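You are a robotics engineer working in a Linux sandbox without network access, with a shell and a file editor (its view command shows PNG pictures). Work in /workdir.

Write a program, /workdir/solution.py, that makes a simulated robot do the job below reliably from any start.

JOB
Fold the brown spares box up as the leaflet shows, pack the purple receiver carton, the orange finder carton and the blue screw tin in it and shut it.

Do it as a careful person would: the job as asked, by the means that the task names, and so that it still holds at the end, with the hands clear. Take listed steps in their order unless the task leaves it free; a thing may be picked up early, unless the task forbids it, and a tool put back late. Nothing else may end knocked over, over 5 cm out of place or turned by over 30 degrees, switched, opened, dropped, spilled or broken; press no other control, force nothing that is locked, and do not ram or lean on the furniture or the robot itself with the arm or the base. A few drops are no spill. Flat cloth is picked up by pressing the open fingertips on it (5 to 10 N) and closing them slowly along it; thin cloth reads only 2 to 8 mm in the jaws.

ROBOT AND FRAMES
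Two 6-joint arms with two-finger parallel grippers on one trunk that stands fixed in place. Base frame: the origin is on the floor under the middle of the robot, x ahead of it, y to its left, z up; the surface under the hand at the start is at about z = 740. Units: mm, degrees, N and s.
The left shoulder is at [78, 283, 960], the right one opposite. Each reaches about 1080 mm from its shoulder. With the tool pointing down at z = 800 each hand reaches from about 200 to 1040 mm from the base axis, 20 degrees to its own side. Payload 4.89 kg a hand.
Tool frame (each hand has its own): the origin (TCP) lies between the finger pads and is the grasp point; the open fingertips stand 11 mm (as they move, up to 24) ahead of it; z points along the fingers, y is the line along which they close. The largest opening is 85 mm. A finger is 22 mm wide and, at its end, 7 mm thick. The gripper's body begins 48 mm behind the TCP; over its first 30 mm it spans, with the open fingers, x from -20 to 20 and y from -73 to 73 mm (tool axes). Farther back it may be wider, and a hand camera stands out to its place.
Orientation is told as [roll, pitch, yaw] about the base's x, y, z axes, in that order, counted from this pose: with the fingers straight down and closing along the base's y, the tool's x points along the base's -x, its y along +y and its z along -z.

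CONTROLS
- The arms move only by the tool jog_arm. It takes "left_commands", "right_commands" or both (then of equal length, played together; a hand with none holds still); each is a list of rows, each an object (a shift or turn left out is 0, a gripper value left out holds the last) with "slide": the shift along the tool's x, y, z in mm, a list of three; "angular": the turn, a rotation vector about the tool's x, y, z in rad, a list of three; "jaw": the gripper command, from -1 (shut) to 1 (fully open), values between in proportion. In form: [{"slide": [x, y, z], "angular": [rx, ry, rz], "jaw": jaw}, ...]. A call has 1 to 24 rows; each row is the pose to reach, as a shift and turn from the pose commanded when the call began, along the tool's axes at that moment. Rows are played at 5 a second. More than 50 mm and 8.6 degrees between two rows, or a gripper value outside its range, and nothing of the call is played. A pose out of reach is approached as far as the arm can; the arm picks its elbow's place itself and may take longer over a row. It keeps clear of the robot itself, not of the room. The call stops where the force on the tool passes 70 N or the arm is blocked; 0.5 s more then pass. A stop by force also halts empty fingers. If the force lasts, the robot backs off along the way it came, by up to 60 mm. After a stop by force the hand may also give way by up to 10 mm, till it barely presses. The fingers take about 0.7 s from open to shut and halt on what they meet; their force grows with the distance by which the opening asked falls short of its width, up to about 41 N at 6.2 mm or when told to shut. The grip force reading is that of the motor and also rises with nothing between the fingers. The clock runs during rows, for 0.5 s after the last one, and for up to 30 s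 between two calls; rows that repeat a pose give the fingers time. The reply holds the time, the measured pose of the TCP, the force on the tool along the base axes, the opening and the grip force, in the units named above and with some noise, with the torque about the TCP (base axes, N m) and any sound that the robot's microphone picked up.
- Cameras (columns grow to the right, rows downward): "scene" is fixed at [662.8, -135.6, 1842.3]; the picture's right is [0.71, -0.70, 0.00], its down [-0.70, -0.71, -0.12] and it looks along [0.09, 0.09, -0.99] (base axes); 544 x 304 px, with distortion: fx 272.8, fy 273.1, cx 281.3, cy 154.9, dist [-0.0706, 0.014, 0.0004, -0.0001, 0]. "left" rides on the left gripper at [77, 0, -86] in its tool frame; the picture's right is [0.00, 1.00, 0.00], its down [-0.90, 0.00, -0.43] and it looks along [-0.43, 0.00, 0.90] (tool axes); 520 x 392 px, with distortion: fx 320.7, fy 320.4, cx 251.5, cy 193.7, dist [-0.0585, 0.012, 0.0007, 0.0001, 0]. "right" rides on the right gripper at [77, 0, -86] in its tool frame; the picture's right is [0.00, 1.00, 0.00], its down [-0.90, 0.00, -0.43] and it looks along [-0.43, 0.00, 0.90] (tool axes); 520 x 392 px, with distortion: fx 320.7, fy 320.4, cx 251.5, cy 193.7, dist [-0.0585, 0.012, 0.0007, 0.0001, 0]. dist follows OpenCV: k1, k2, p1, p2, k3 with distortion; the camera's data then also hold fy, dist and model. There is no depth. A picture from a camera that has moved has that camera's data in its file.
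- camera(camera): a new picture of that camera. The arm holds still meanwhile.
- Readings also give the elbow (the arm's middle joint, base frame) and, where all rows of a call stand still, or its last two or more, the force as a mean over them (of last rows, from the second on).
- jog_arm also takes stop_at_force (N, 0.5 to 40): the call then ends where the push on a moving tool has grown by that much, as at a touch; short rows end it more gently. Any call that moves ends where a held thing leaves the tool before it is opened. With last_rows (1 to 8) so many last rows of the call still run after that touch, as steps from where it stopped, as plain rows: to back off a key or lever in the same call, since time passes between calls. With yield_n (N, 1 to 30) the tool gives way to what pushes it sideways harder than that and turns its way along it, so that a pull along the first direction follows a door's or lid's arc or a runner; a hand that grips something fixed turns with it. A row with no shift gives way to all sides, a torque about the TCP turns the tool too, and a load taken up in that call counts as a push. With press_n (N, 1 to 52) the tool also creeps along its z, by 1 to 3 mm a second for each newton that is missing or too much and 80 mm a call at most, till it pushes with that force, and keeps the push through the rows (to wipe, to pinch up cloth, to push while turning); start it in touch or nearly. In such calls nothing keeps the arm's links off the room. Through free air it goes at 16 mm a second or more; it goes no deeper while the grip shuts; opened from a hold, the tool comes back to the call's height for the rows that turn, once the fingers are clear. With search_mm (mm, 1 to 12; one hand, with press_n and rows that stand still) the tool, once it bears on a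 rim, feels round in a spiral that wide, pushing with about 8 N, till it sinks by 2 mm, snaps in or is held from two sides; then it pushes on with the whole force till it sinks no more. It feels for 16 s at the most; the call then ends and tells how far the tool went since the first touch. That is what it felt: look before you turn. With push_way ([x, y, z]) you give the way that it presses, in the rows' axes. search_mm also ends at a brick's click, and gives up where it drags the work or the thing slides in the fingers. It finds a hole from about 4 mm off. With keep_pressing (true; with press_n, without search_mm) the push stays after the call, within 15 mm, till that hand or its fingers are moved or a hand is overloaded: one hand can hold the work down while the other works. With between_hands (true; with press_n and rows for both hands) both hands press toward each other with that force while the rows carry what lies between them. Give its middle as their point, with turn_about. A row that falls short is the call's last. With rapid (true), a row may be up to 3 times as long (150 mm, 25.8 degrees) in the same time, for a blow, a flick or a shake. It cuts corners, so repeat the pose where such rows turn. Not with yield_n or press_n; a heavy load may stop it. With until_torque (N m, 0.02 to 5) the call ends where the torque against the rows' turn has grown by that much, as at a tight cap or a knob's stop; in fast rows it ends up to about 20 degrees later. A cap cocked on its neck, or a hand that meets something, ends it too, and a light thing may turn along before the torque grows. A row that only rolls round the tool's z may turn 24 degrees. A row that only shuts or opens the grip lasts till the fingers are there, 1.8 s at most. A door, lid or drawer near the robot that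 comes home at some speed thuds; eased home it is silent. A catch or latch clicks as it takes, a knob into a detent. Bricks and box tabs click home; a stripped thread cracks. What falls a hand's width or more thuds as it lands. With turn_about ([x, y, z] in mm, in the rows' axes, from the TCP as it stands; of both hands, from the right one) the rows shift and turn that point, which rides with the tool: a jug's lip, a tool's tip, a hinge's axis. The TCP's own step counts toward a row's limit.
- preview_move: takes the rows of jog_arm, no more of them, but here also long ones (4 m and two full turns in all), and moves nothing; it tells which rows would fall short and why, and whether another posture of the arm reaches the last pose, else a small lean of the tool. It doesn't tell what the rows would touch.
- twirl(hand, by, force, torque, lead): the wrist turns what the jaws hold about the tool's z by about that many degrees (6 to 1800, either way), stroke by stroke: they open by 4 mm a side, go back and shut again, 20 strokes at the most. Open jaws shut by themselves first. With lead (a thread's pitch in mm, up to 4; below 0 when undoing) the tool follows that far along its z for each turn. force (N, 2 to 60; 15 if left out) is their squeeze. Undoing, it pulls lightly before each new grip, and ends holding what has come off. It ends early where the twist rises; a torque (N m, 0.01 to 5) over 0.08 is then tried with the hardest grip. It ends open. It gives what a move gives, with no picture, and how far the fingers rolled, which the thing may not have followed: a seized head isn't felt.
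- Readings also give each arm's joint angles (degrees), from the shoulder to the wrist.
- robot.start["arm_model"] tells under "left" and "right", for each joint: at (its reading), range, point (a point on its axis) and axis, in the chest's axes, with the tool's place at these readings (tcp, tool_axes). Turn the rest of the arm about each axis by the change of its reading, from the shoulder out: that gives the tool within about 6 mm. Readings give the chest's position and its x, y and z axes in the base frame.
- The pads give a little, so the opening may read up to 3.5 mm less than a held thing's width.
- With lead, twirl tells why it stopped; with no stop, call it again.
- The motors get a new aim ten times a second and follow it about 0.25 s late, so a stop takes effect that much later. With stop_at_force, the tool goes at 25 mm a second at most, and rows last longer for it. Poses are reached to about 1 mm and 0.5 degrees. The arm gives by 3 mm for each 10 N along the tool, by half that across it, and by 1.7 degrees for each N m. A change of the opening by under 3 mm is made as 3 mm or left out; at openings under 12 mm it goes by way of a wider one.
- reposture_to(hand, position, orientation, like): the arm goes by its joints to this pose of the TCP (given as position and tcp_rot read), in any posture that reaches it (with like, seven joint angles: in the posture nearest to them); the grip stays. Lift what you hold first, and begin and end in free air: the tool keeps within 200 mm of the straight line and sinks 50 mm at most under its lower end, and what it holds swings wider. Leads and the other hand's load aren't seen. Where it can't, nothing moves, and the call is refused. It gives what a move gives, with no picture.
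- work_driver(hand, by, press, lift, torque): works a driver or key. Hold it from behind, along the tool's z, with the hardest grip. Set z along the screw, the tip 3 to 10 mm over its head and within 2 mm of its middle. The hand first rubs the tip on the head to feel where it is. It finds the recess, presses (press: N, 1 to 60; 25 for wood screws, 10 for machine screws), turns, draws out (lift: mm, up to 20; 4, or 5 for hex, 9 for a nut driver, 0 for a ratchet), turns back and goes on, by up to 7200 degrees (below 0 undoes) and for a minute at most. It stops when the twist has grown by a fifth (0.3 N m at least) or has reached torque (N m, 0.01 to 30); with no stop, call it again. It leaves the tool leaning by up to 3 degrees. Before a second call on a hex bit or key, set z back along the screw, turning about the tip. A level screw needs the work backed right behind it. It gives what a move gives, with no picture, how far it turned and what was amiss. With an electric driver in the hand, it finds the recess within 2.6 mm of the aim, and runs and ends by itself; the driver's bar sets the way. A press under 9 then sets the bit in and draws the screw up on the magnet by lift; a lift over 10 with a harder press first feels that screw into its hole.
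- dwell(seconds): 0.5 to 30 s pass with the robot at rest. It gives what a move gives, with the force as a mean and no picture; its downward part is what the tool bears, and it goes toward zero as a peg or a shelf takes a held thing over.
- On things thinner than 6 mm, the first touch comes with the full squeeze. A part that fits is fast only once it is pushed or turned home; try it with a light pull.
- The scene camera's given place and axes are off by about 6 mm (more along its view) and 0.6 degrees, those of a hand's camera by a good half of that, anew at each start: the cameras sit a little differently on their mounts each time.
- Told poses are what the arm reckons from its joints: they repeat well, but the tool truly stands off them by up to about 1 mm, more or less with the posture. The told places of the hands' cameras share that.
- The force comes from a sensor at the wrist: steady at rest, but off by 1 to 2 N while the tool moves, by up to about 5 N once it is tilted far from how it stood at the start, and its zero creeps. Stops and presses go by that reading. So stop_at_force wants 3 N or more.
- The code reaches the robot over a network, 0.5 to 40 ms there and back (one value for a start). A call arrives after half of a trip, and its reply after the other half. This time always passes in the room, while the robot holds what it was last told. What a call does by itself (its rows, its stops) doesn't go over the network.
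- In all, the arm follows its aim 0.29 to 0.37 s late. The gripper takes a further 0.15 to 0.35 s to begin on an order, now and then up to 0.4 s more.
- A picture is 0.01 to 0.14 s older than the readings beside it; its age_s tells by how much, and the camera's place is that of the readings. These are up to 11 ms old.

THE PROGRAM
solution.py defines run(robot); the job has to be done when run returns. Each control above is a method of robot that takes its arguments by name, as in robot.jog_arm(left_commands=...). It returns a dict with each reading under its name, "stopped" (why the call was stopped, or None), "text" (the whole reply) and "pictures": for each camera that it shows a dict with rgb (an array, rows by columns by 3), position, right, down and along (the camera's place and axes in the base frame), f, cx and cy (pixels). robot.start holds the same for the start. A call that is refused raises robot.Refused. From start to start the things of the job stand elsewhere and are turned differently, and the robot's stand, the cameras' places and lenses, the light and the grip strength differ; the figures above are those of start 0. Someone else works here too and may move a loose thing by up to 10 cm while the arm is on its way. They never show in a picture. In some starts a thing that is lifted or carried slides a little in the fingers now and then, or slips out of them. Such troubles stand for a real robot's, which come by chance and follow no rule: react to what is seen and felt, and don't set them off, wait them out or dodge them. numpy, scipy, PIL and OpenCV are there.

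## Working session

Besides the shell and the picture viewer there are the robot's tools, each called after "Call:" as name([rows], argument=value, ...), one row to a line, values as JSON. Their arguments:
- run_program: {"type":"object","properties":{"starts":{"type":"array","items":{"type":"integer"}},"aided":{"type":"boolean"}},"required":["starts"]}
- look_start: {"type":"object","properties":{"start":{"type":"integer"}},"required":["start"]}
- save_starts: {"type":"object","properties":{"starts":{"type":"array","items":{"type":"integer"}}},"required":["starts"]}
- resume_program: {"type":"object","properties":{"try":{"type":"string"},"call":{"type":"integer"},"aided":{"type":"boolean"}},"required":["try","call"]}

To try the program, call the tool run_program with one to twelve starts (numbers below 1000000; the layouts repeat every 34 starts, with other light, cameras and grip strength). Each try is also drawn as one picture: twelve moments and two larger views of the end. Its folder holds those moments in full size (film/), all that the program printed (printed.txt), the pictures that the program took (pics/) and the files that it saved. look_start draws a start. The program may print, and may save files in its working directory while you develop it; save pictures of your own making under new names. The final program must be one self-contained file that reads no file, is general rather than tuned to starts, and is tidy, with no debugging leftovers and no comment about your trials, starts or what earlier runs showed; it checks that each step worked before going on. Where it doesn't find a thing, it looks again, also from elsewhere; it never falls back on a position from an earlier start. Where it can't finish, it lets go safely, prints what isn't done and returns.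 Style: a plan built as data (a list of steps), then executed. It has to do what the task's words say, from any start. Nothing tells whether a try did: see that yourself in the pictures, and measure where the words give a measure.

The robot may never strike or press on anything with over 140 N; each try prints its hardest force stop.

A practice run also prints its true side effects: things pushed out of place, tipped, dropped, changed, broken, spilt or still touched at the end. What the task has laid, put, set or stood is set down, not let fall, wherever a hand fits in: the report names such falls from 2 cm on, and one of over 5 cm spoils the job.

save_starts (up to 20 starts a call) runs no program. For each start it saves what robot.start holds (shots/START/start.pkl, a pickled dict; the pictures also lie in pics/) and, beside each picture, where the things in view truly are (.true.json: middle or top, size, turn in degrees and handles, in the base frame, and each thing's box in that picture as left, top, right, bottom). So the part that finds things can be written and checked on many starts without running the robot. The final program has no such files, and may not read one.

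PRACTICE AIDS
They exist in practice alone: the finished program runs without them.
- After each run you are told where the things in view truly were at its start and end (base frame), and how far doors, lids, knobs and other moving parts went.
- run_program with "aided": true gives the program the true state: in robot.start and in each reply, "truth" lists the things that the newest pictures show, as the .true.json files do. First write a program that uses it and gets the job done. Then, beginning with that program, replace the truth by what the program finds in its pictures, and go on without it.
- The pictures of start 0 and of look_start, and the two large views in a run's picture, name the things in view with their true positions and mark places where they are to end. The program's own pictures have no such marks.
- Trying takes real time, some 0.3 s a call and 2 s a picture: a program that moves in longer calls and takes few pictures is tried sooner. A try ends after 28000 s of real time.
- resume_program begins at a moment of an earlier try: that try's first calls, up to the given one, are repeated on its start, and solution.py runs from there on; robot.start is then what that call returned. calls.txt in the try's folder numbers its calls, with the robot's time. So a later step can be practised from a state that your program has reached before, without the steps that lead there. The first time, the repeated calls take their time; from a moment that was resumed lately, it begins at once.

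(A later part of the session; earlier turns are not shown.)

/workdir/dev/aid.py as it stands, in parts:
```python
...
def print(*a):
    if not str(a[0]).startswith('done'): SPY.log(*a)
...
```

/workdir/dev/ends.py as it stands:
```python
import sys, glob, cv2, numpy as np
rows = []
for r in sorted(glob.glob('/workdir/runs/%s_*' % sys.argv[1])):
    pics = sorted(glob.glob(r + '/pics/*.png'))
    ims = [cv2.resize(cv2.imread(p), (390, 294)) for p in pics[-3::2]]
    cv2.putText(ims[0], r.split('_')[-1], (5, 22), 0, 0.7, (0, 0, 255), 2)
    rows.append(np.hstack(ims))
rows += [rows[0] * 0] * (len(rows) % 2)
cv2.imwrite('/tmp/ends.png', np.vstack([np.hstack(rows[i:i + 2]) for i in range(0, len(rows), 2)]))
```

View /tmp/ends.png

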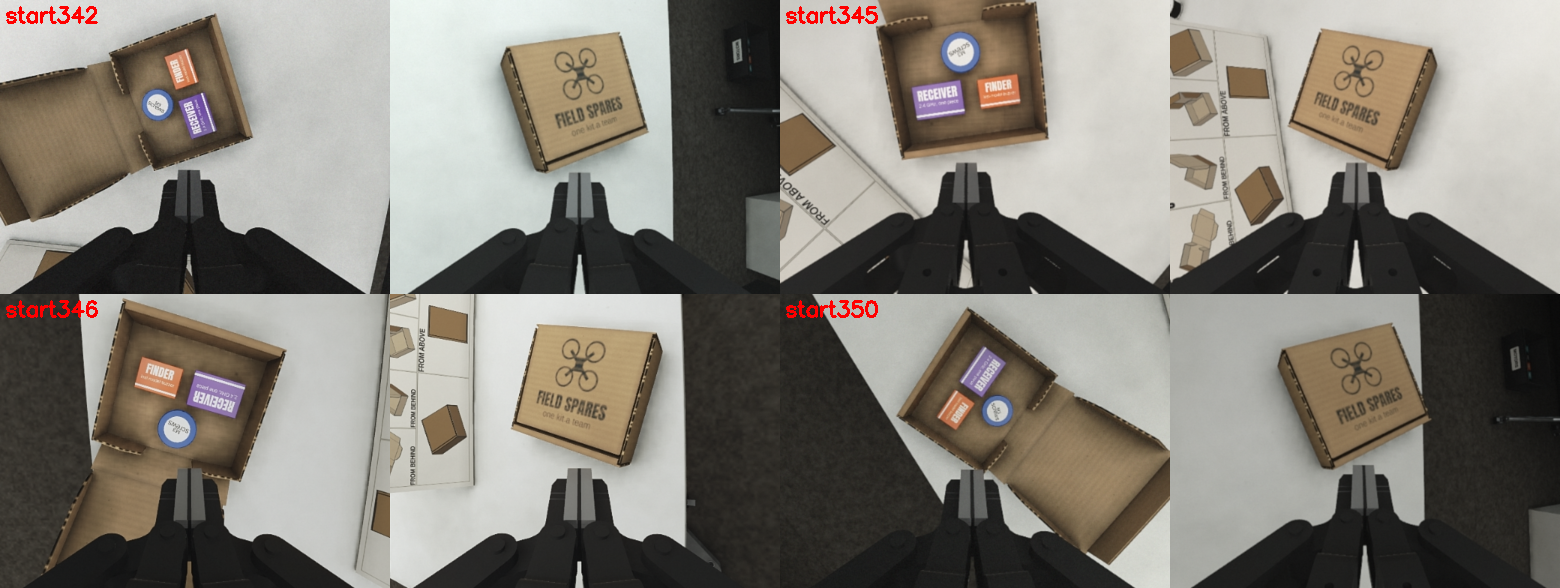

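Call:
run_program(starts=[342,345,346,350], aided=false)

```text
start 342: the program ran to its end; ended at 985 s after 415 calls; force stops 0; side effects: none; picture: runs/085_start342/film.png
truly, at the start (base frame, mm): brown spares box middle [595.0, -55.0, 741.0], turned -85.0 degrees; purple receiver carton middle [444.0, 137.0, 749.0], turned -90.0 degrees; brown spares box inside top [596.0, -54.0, 743.0], turned -85.0 degrees; orange finder carton middle [291.0, -46.0, 749.0], turned -174.0 degrees; blue screw tin middle [1015.0, -173.0, 749.0], turned -20.0 degrees; leaflet middle [688.0, 346.0, 873.0], turned -5.0 degrees; brown spares box left back ear middle [684.0, 65.0, 741.0], turned to 0.0 degrees (shut 90.0, open 0.0); brown spares box left side middle [585.0, 56.0, 741.0], turned to 0.0 degrees (shut 90.0, open 0.0); brown spares box right side middle [605.0, -165.0, 741.0], turned to 0.0 degrees (shut 90.0, open 0.0); brown spares box right front ear middle [503.0, -174.0, 741.0], turned to -0.0 degrees (shut 90.0, open 0.0); brown spares box left lid wing middle [784.0, 64.0, 741.0], turned to 0.0 degrees (shut 90.0, open 0.0); brown spares box right back ear middle [705.0, -155.0, 741.0], turned to 0.0 degrees (shut 90.0, open 0.0); brown spares box left front ear middle [483.0, 46.0, 741.0], turned to -0.0 degrees (shut 90.0, open 0.0); brown spares box front wall middle [494.0, -64.0, 741.0], turned to -0.0 degrees (shut 90.0, open 0.0); brown spares box wall top middle [467.0, -66.0, 741.0], turned to -0.0 degrees (shut 90.0, open 0.0); brown spares box back wall middle [695.0, -45.0, 741.0], turned to -0.0 degrees (shut 90.0, open 0.0)
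truly, at the end (base frame, mm): brown spares box inside top [565.0, -24.0, 743.0], turned -71.0 degrees; brown spares box left lid wing middle [541.0, 52.0, 770.0], turned to 96.2 degrees (shut 90.0, open 0.0); brown spares box left side middle [535.0, 57.0, 766.0], turned to 89.4 degrees (shut 90.0, open 0.0); brown spares box wall top middle [494.0, -49.0, 790.0], turned to 84.4 degrees (shut 90.0, open 0.0); brown spares box lid middle [570.0, -23.0, 788.0], turned to 93.5 degrees (shut 90.0, open 0.0); brown spares box lid flap middle [502.0, -46.0, 767.0], turned to 86.2 degrees (shut 90.0, open 0.0); brown spares box inner wall middle [497.0, -48.0, 767.0], turned to 94.8 degrees (shut 90.0, open 0.0); brown spares box front wall middle [491.0, -50.0, 766.0], turned to 89.4 degrees (shut 90.0, open 0.0); brown spares box right side middle [592.0, -107.0, 766.0], turned to 89.9 degrees (shut 90.0, open 0.0); brown spares box back wall middle [637.0, 0.0, 766.0], turned to 87.5 degrees (shut 90.0, open 0.0); brown spares box right lid wing middle [594.0, -99.0, 770.0], turned to 97.2 degrees (shut 90.0, open 0.0); leaflet middle [688.0, 346.0, 873.0], turned -5.0 degrees
truly, parts that move: brown spares box left back ear turns from 90 (shut) to 0 (open) degrees: 0 at the start, -67 to 159.9 on the way, 89.5 at the end; brown spares box left side turns from 90 (shut) to 0 (open) degrees: 0 at the start, 0 to 157.1 on the way, 89.4 at the end; brown spares box right side turns from 90 (shut) to 0 (open) degrees: 0 at the start, 0 to 158 on the way, 89.9 at the end; brown spares box right front ear turns from 90 (shut) to 0 (open) degrees: -0 at the start, -69.7 to 157.1 on the way, 89.6 at the end; brown spares box left lid wing turns from 90 (shut) to 0 (open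) degrees: 0 at the start, 0 to 163.5 on the way, 96.2 at the end; brown spares box right back ear turns from 90 (shut) to 0 (open) degrees: 0 at the start, -69.6 to 156.6 on the way, 89.4 at the end; brown spares box left front ear turns from 90 (shut) to 0 (open) degrees: -0 at the start, -67 to 161.8 on the way, 89.6 at the end; brown spares box front wall turns from 90 (shut) to 0 (open) degrees: -0 at the start, -0 to 93.2 on the way, 89.4 at the end
done: fold the left side up
done: fold the right side up
done: turn the right back ear in
done: turn the right front ear in
done: turn the left back ear in
done: turn the left front ear in
done: stand the front wall up
roll the inner wall in: the left hand was stopped on its way (out of reach)
done: roll the inner wall in
done: press the tabs home
done: fold the back wall up
done: fold the left wing up
done: fold the right wing up
done: fold the flap up
done: set the box on its floor
done: pack the purple receiver carton
done: pack the orange finder carton
done: pack the blue screw tin
done: shut the lid
The box is folded, packed and shut.

start 345: the program ran to its end; ended at 1000 s after 436 calls; force stops 0; side effects: none; picture: runs/085_start345/film.png
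truly, at the start (base frame, mm): brown spares box middle [767.0, 51.0, 741.0], turned 127.0 degrees; purple receiver carton middle [423.0, 151.0, 749.0], turned 180.0 degrees; brown spares box inside top [765.0, 50.0, 743.0], turned 127.0 degrees; orange finder carton middle [433.0, 35.0, 749.0], turned -100.0 degrees; blue screw tin middle [994.0, -7.0, 749.0], turned 140.0 degrees; leaflet middle [688.0, 402.0, 873.0], turned -17.0 degrees; brown spares box right front ear middle [781.0, 201.0, 741.0], turned to -0.0 degrees (shut 90.0, open 0.0); brown spares box right side middle [699.0, 139.0, 741.0], turned to -0.0 degrees (shut 90.0, open 0.0); brown spares box lid flap middle [538.0, -123.0, 741.0], turned to 0.0 degrees (shut 90.0, open 0.0); brown spares box lid middle [611.0, -68.0, 741.0], turned to -0.0 degrees (shut 90.0, open 0.0); brown spares box left lid wing middle [669.0, -149.0, 741.0], turned to 0.0 degrees (shut 90.0, open 0.0); brown spares box right back ear middle [620.0, 78.0, 741.0], turned to 0.0 degrees (shut 90.0, open 0.0); brown spares box right lid wing middle [547.0, 10.0, 741.0], turned to 0.0 degrees (shut 90.0, open 0.0); brown spares box back wall middle [686.0, -10.0, 741.0], turned to -0.0 degrees (shut 90.0, open 0.0); brown spares box left back ear middle [754.0, -97.0, 741.0], turned to 0.0 degrees (shut 90.0, open 0.0); brown spares box front wall middle [847.0, 113.0, 741.0], turned to -0.0 degrees (shut 90.0, open 0.0)
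truly, at the end (base frame, mm): brown spares box middle [613.0, 142.0, 741.0], turned -142.0 degrees; purple receiver carton middle [633.0, 176.0, 752.0], turned -142.0 degrees; brown spares box inside top [615.0, 140.0, 743.0], turned -142.0 degrees; blue screw tin middle [637.0, 112.0, 752.0], turned 57.0 degrees; brown spares box right lid wing middle [553.0, 89.0, 770.0], turned to 96.3 degrees (shut 90.0, open 0.0); brown spares box right side middle [545.0, 89.0, 766.0], turned to 89.8 degrees (shut 90.0, open 0.0); brown spares box wall top middle [568.0, 200.0, 790.0], turned to 90.0 degrees (shut 90.0, open 0.0); brown spares box lid middle [618.0, 136.0, 788.0], turned to 93.6 degrees (shut 90.0, open 0.0); brown spares box lid flap middle [574.0, 193.0, 767.0], turned to 86.1 degrees (shut 90.0, open 0.0); brown spares box inner wall middle [571.0, 197.0, 766.0], turned to 89.1 degrees (shut 90.0, open 0.0); brown spares box front wall middle [566.0, 203.0, 766.0], turned to 89.4 degrees (shut 90.0, open 0.0); brown spares box right back ear middle [611.0, 47.0, 766.0], turned to 89.4 degrees (shut 90.0, open 0.0); brown spares box back wall middle [661.0, 80.0, 766.0], turned to 87.5 degrees (shut 90.0, open 0.0); brown spares box left lid wing middle [679.0, 187.0, 770.0], turned to 97.1 degrees (shut 90.0, open 0.0); brown spares box left side middle [682.0, 195.0, 766.0], turned to 89.4 degrees (shut 90.0, open 0.0); brown spares box left back ear middle [706.0, 120.0, 766.0], turned to 89.4 degrees (shut 90.0, open 0.0)
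truly, parts that move: brown spares box right front ear turns from 90 (shut) to 0 (open) degrees: -0 at the start, -62.2 to 158.2 on the way, 89.6 at the end; brown spares box right side turns from 90 (shut) to 0 (open) degrees: -0 at the start, -0 to 155.6 on the way, 89.8 at the end; brown spares box lid flap turns from 90 (shut) to 0 (open) degrees: 0 at the start, 0 to 108.9 on the way, 86.1 at the end; brown spares box lid turns from 90 (shut) to 0 (open) degrees: -0 at the start, -0.3 to 93.6 on the way, 93.6 at the end; brown spares box left lid wing turns from 90 (shut) to 0 (open) degrees: 0 at the start, 0 to 165.8 on the way, 97.1 at the end; brown spares box right back ear turns from 90 (shut) to 0 (open) degrees: 0 at the start, -62.2 to 160.1 on the way, 89.4 at the end; brown spares box right lid wing turns from 90 (shut) to 0 (open) degrees: 0 at the start, 0 to 163.3 on the way, 96.3 at the end; brown spares box back wall turns from 90 (shut) to 0 (open) degrees: -0 at the start, -0.4 to 90.5 on the way, 87.5 at the end
done: fold the right side up
done: fold the left side up
done: turn the right front ear in
done: turn the left back ear in
done: turn the right back ear in
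done: turn the left front ear in
done: stand the front wall up
done: roll the inner wall in
done: press the tabs home
done: fold the back wall up
done: fold the left wing up
done: fold the flap up
done: fold the right wing up
done: set the box on its floor
done: pack the purple receiver carton
done: pack the orange finder carton
done: pack the blue screw tin
done: shut the lid
The box is folded, packed and shut.

start 346: the program ran to its end; ended at 1011 s after 436 calls; force stops 1, the hardest at 70 N; side effects: none; picture: runs/085_start346/film.png
truly, at the start (base frame, mm): brown spares box middle [716.0, 19.0, 741.0], turned -77.0 degrees; purple receiver carton middle [394.0, 57.0, 749.0], turned -81.0 degrees; brown spares box inside top [718.0, 20.0, 743.0], turned -77.0 degrees; orange finder carton middle [261.0, 107.0, 749.0], turned 140.0 degrees; blue screw tin middle [969.0, -75.0, 749.0], turned 112.0 degrees; leaflet middle [675.0, 337.0, 873.0], turned 2.0 degrees; brown spares box right front ear middle [641.0, -111.0, 741.0], turned to -0.0 degrees (shut 90.0, open 0.0); brown spares box inner wall middle [565.0, -15.0, 741.0], turned to 0.0 degrees (shut 90.0, open 0.0); brown spares box left front ear middle [592.0, 105.0, 741.0], turned to -0.0 degrees (shut 90.0, open 0.0); brown spares box wall top middle [591.0, -9.0, 741.0], turned to -0.0 degrees (shut 90.0, open 0.0); brown spares box left side middle [692.0, 127.0, 741.0], turned to 0.0 degrees (shut 90.0, open 0.0); brown spares box front wall middle [618.0, -3.0, 741.0], turned to -0.0 degrees (shut 90.0, open 0.0); brown spares box right side middle [741.0, -88.0, 741.0], turned to 0.0 degrees (shut 90.0, open 0.0); brown spares box left back ear middle [790.0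, 149.0, 741.0], turned to 0.0 degrees (shut 90.0, open 0.0)
truly, at the end (base frame, mm): brown spares box middle [619.0, -10.0, 741.0], turned -107.0 degrees; purple receiver carton middle [617.0, 26.0, 752.0], turned -106.0 degrees; brown spares box inside top [621.0, -11.0, 743.0], turned -107.0 degrees; orange finder carton middle [597.0, -42.0, 752.0], turned 73.0 degrees; brown spares box right lid wing middle [601.0, -88.0, 770.0], turned to 97.4 degrees (shut 90.0, open 0.0); brown spares box right side middle [594.0, -93.0, 766.0], turned to 89.7 degrees (shut 90.0, open 0.0); brown spares box wall top middle [549.0, 11.0, 790.0], turned to 87.7 degrees (shut 90.0, open 0.0); brown spares box lid middle [626.0, -12.0, 788.0], turned to 93.8 degrees (shut 90.0, open 0.0); brown spares box lid flap middle [557.0, 8.0, 767.0], turned to 85.9 degrees (shut 90.0, open 0.0); brown spares box inner wall middle [553.0, 10.0, 766.0], turned to 91.4 degrees (shut 90.0, open 0.0); brown spares box front wall middle [546.0, 12.0, 766.0], turned to 89.4 degrees (shut 90.0, open 0.0); brown spares box right back ear middle [672.0, -89.0, 766.0], turned to 89.4 degrees (shut 90.0, open 0.0); brown spares box back wall middle [694.0, -33.0, 766.0], turned to 87.5 degrees (shut 90.0, open 0.0); brown spares box left lid wing middle [647.0, 65.0, 770.0], turned to 96.8 degrees (shut 90.0, open 0.0); brown spares box left side middle [644.0, 73.0, 766.0], turned to 89.4 degrees (shut 90.0, open 0.0); brown spares box left back ear middle [707.0, 26.0, 766.0], turned to 89.4 degrees (shut 90.0, open 0.0)
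truly, parts that move: brown spares box right front ear turns from 90 (shut) to 0 (open) degrees: -0 at the start, -67 to 161.9 on the way, 89.6 at the end; brown spares box inner wall turns from 90 (shut) to 0 (open) degrees: 0 at the start, 0 to 109.2 on the way, 91.4 at the end; brown spares box left front ear turns from 90 (shut) to 0 (open) degrees: -0 at the start, -64.8 to 164.3 on the way, 89.6 at the end; brown spares box wall top turns from 90 (shut) to 0 (open) degrees: -0 at the start, -0 to 97.8 on the way, 87.7 at the end; brown spares box left side turns from 90 (shut) to 0 (open) degrees: 0 at the start, 0 to 156.4 on the way, 89.4 at the end; brown spares box front wall turns from 90 (shut) to 0 (open) degrees: -0 at the start, -0 to 91.2 on the way, 89.4 at the end; brown spares box right side turns from 90 (shut) to 0 (open) degrees: 0 at the start, 0 to 157.1 on the way, 89.7 at the end; brown spares box left back ear turns from 90 (shut) to 0 (open) degrees: 0 at the start, -64.8 to 164 on the way, 89.4 at the end
done: fold the right side up
done: fold the left side up
turn the left back ear in: the left hand was stopped on its way (stopped in row 12 (right hand): the force on the tool passed its limit at 70 N (the readings are from after the stop); the commanded pose is now the measured one)
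done: turn the left front ear in
done: turn the left back ear in
done: turn the right front ear in
done: turn the right back ear in
done: stand the front wall up
done: roll the inner wall in
done: press the tabs home
done: fold the back wall up
done: fold the flap up
done: fold the right wing up
done: fold the left wing up
done: set the box on its floor
done: pack the purple receiver carton
done: pack the orange finder carton
done: pack the blue screw tin
done: shut the lid
The box is folded, packed and shut.

start 350: the program ran to its end; ended at 1018 s after 448 calls; force stops 0; side effects: none; picture: runs/085_start350/film.png
truly, at the start (base frame, mm): brown spares box middle [643.0, 32.0, 741.0], turned -62.0 degrees; purple receiver carton middle [302.0, 101.0, 749.0], turned -87.0 degrees; brown spares box inside top [645.0, 33.0, 743.0], turned -62.0 degrees; orange finder carton middle [408.0, 173.0, 749.0], turned -136.0 degrees; blue screw tin middle [948.0, -60.0, 749.0], turned 169.0 degrees; leaflet middle [737.0, 407.0, 873.0], turned -6.0 degrees; brown spares box left lid wing middle [773.0, 213.0, 741.0], turned to 0.0 degrees (shut 90.0, open 0.0); brown spares box left back ear middle [681.0, 176.0, 741.0], turned to 0.0 degrees (shut 90.0, open 0.0); brown spares box right front ear middle [603.0, -113.0, 741.0], turned to -0.0 degrees (shut 90.0, open 0.0); brown spares box right side middle [694.0, -66.0, 741.0], turned to 0.0 degrees (shut 90.0, open 0.0); brown spares box wall top middle [529.0, -27.0, 741.0], turned to -0.0 degrees (shut 90.0, open 0.0); brown spares box front wall middle [554.0, -15.0, 741.0], turned to -0.0 degrees (shut 90.0, open 0.0); brown spares box lid middle [817.0, 123.0, 741.0], turned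 to 0.0 degrees (shut 90.0, open 0.0); brown spares box inner wall middle [505.0, -40.0, 741.0], turned to 0.0 degrees (shut 90.0, open 0.0); brown spares box left side middle [592.0, 130.0, 741.0], turned to 0.0 degrees (shut 90.0, open 0.0); brown spares box lid flap middle [898.0, 165.0, 741.0], turned to 0.0 degrees (shut 90.0, open 0.0)
truly, at the end (base frame, mm): brown spares box left lid wing middle [577.0, 74.0, 770.0], turned to 96.1 degrees (shut 90.0, open 0.0); brown spares box left side middle [570.0, 78.0, 766.0], turned to 89.6 degrees (shut 90.0, open 0.0); brown spares box wall top middle [541.0, -32.0, 790.0], turned to 90.6 degrees (shut 90.0, open 0.0); brown spares box lid middle [614.0, 2.0, 788.0], turned to 93.3 degrees (shut 90.0, open 0.0); brown spares box lid flap middle [549.0, -29.0, 768.0], turned to 86.3 degrees (shut 90.0, open 0.0); brown spares box inner wall middle [545.0, -30.0, 766.0], turned to 88.6 degrees (shut 90.0, open 0.0); brown spares box front wall middle [538.0, -34.0, 766.0], turned to 89.4 degrees (shut 90.0, open 0.0); brown spares box back wall middle [678.0, 33.0, 766.0], turned to 87.4 degrees (shut 90.0, open 0.0); brown spares box right side middle [645.0, -79.0, 766.0], turned to 89.4 degrees (shut 90.0, open 0.0); leaflet middle [737.0, 407.0, 873.0], turned -6.0 degrees
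truly, parts that move: brown spares box left lid wing turns from 90 (shut) to 0 (open) degrees: 0 at the start, 0 to 163.1 on the way, 96.1 at the end; brown spares box left back ear turns from 90 (shut) to 0 (open) degrees: 0 at the start, -68.7 to 160.4 on the way, 89.4 at the end; brown spares box right front ear turns from 90 (shut) to 0 (open) degrees: -0 at the start, -68.1 to 159.8 on the way, 89.6 at the end; brown spares box right side turns from 90 (shut) to 0 (open) degrees: 0 at the start, 0 to 157.5 on the way, 89.4 at the end; brown spares box wall top turns from 90 (shut) to 0 (open) degrees: -0 at the start, -0 to 97.2 on the way, 90.6 at the end; brown spares box front wall turns from 90 (shut) to 0 (open) degrees: -0 at the start, -0.1 to 92.5 on the way, 89.4 at the end; brown spares box lid turns from 90 (shut) to 0 (open) degrees: 0 at the start, -0.3 to 93.3 on the way, 93.3 at the end; brown spares box inner wall turns from 90 (shut) to 0 (open) degrees: 0 at the start, 0 to 100.4 on the way, 88.6 at the end
done: fold the left side up
done: fold the right side up
done: turn the left front ear in
done: turn the right front ear in
done: turn the right back ear in
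done: turn the left back ear in
done: stand the front wall up
done: roll the inner wall in
done: press the tabs home
done: fold the back wall up
done: fold the flap up
done: fold the left wing up
done: fold the right wing up
done: set the box on its floor
done: pack the purple receiver carton
done: pack the orange finder carton
done: pack the blue screw tin
done: shut the lid
The box is folded, packed and shut.
```

```bash
cd /workdir && python dev/ends.py 085; grep -n -i "stop\|camera" runs/085_start346/calls.txt | sed -n 1,24p | cut -d: -f2- | cut -c1-60 | tr '\n' ';'; echo; ls runs/085_start346/pics/*.png | xargs -n1 basename | sed -n 4,26p | tr '\n' ' '
```

```text
5 7.8 s camera;8 14.3 s camera;12 22.5 s camera;16 31.3 s camera;19 37.6 s camera;23 47.3 s camera;27 55.3 s camera;31 65.3 s camera;35 73.3 s camera;42 94.9 s camera;57 139.8 s camera;72 176.2 s camera;80 196.1 s camera;96 242.3 s camera;106 262.1 s camera;114 284.4 s camera;120 294.7 s camera;130 321.1 s camera;136 331.3 s camera;147 356.3 s camera;153 369.4 s camera;163 390.6 s camera;169 401.7 s camera;179 425.9 s camera;
006_scene.png 010_left.png 015_left.png 021_right.png 025_right.png 030_right.png 035_right.png 041_left.png 046_left.png 056_right.png 075_right.png 094_left.png 103_left.png 122_left.png 133_left.png 143_left.png 149_left.png 161_left.png 167_left.png 180_right.png 186_right.png 197_right.png 204_right.png 
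```

View /tmp/ends.png

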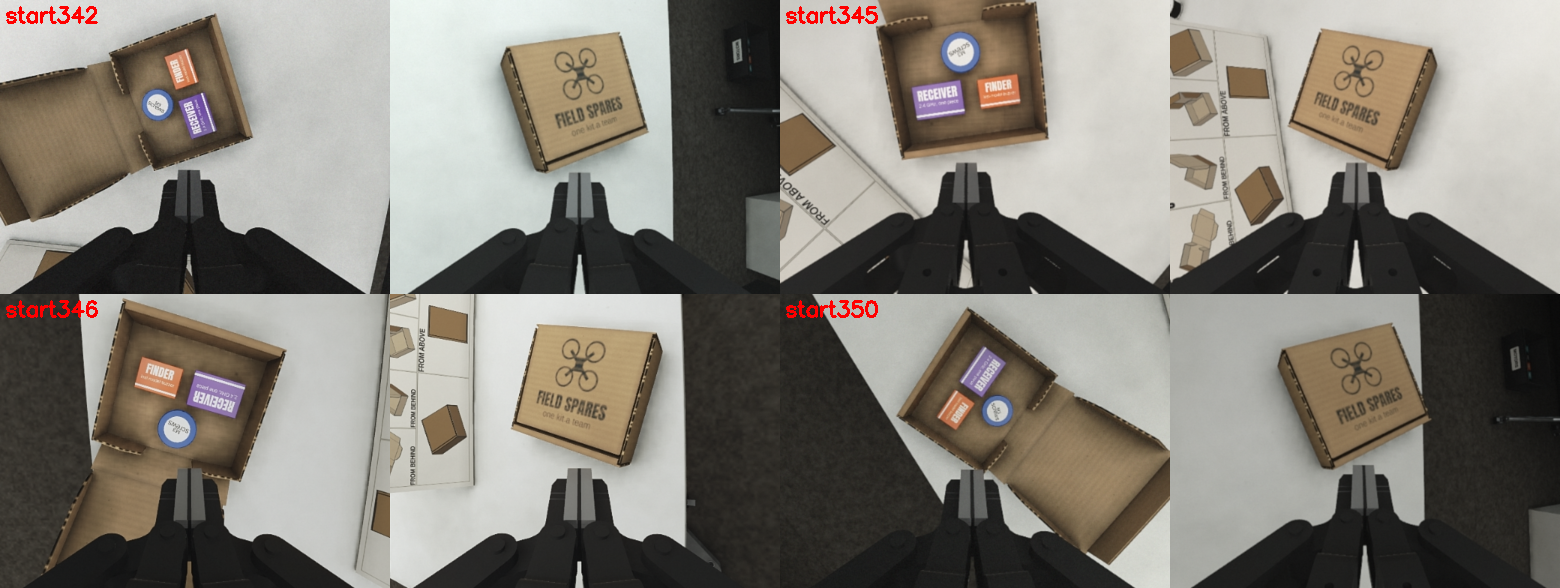

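```bash
cd /workdir && cmp solution.py old/final_v2.py && echo identical && python3 -c "import ast;ast.parse(open('solution.py').read());print('parses')" && wc -l solution.py && grep -nE "open\(|truth|pickle|imwrite|imread|np\.(load|save)|TODO|DEBUG" solution.py | head -20
```

```text
identical
parses
2000 solution.py
```

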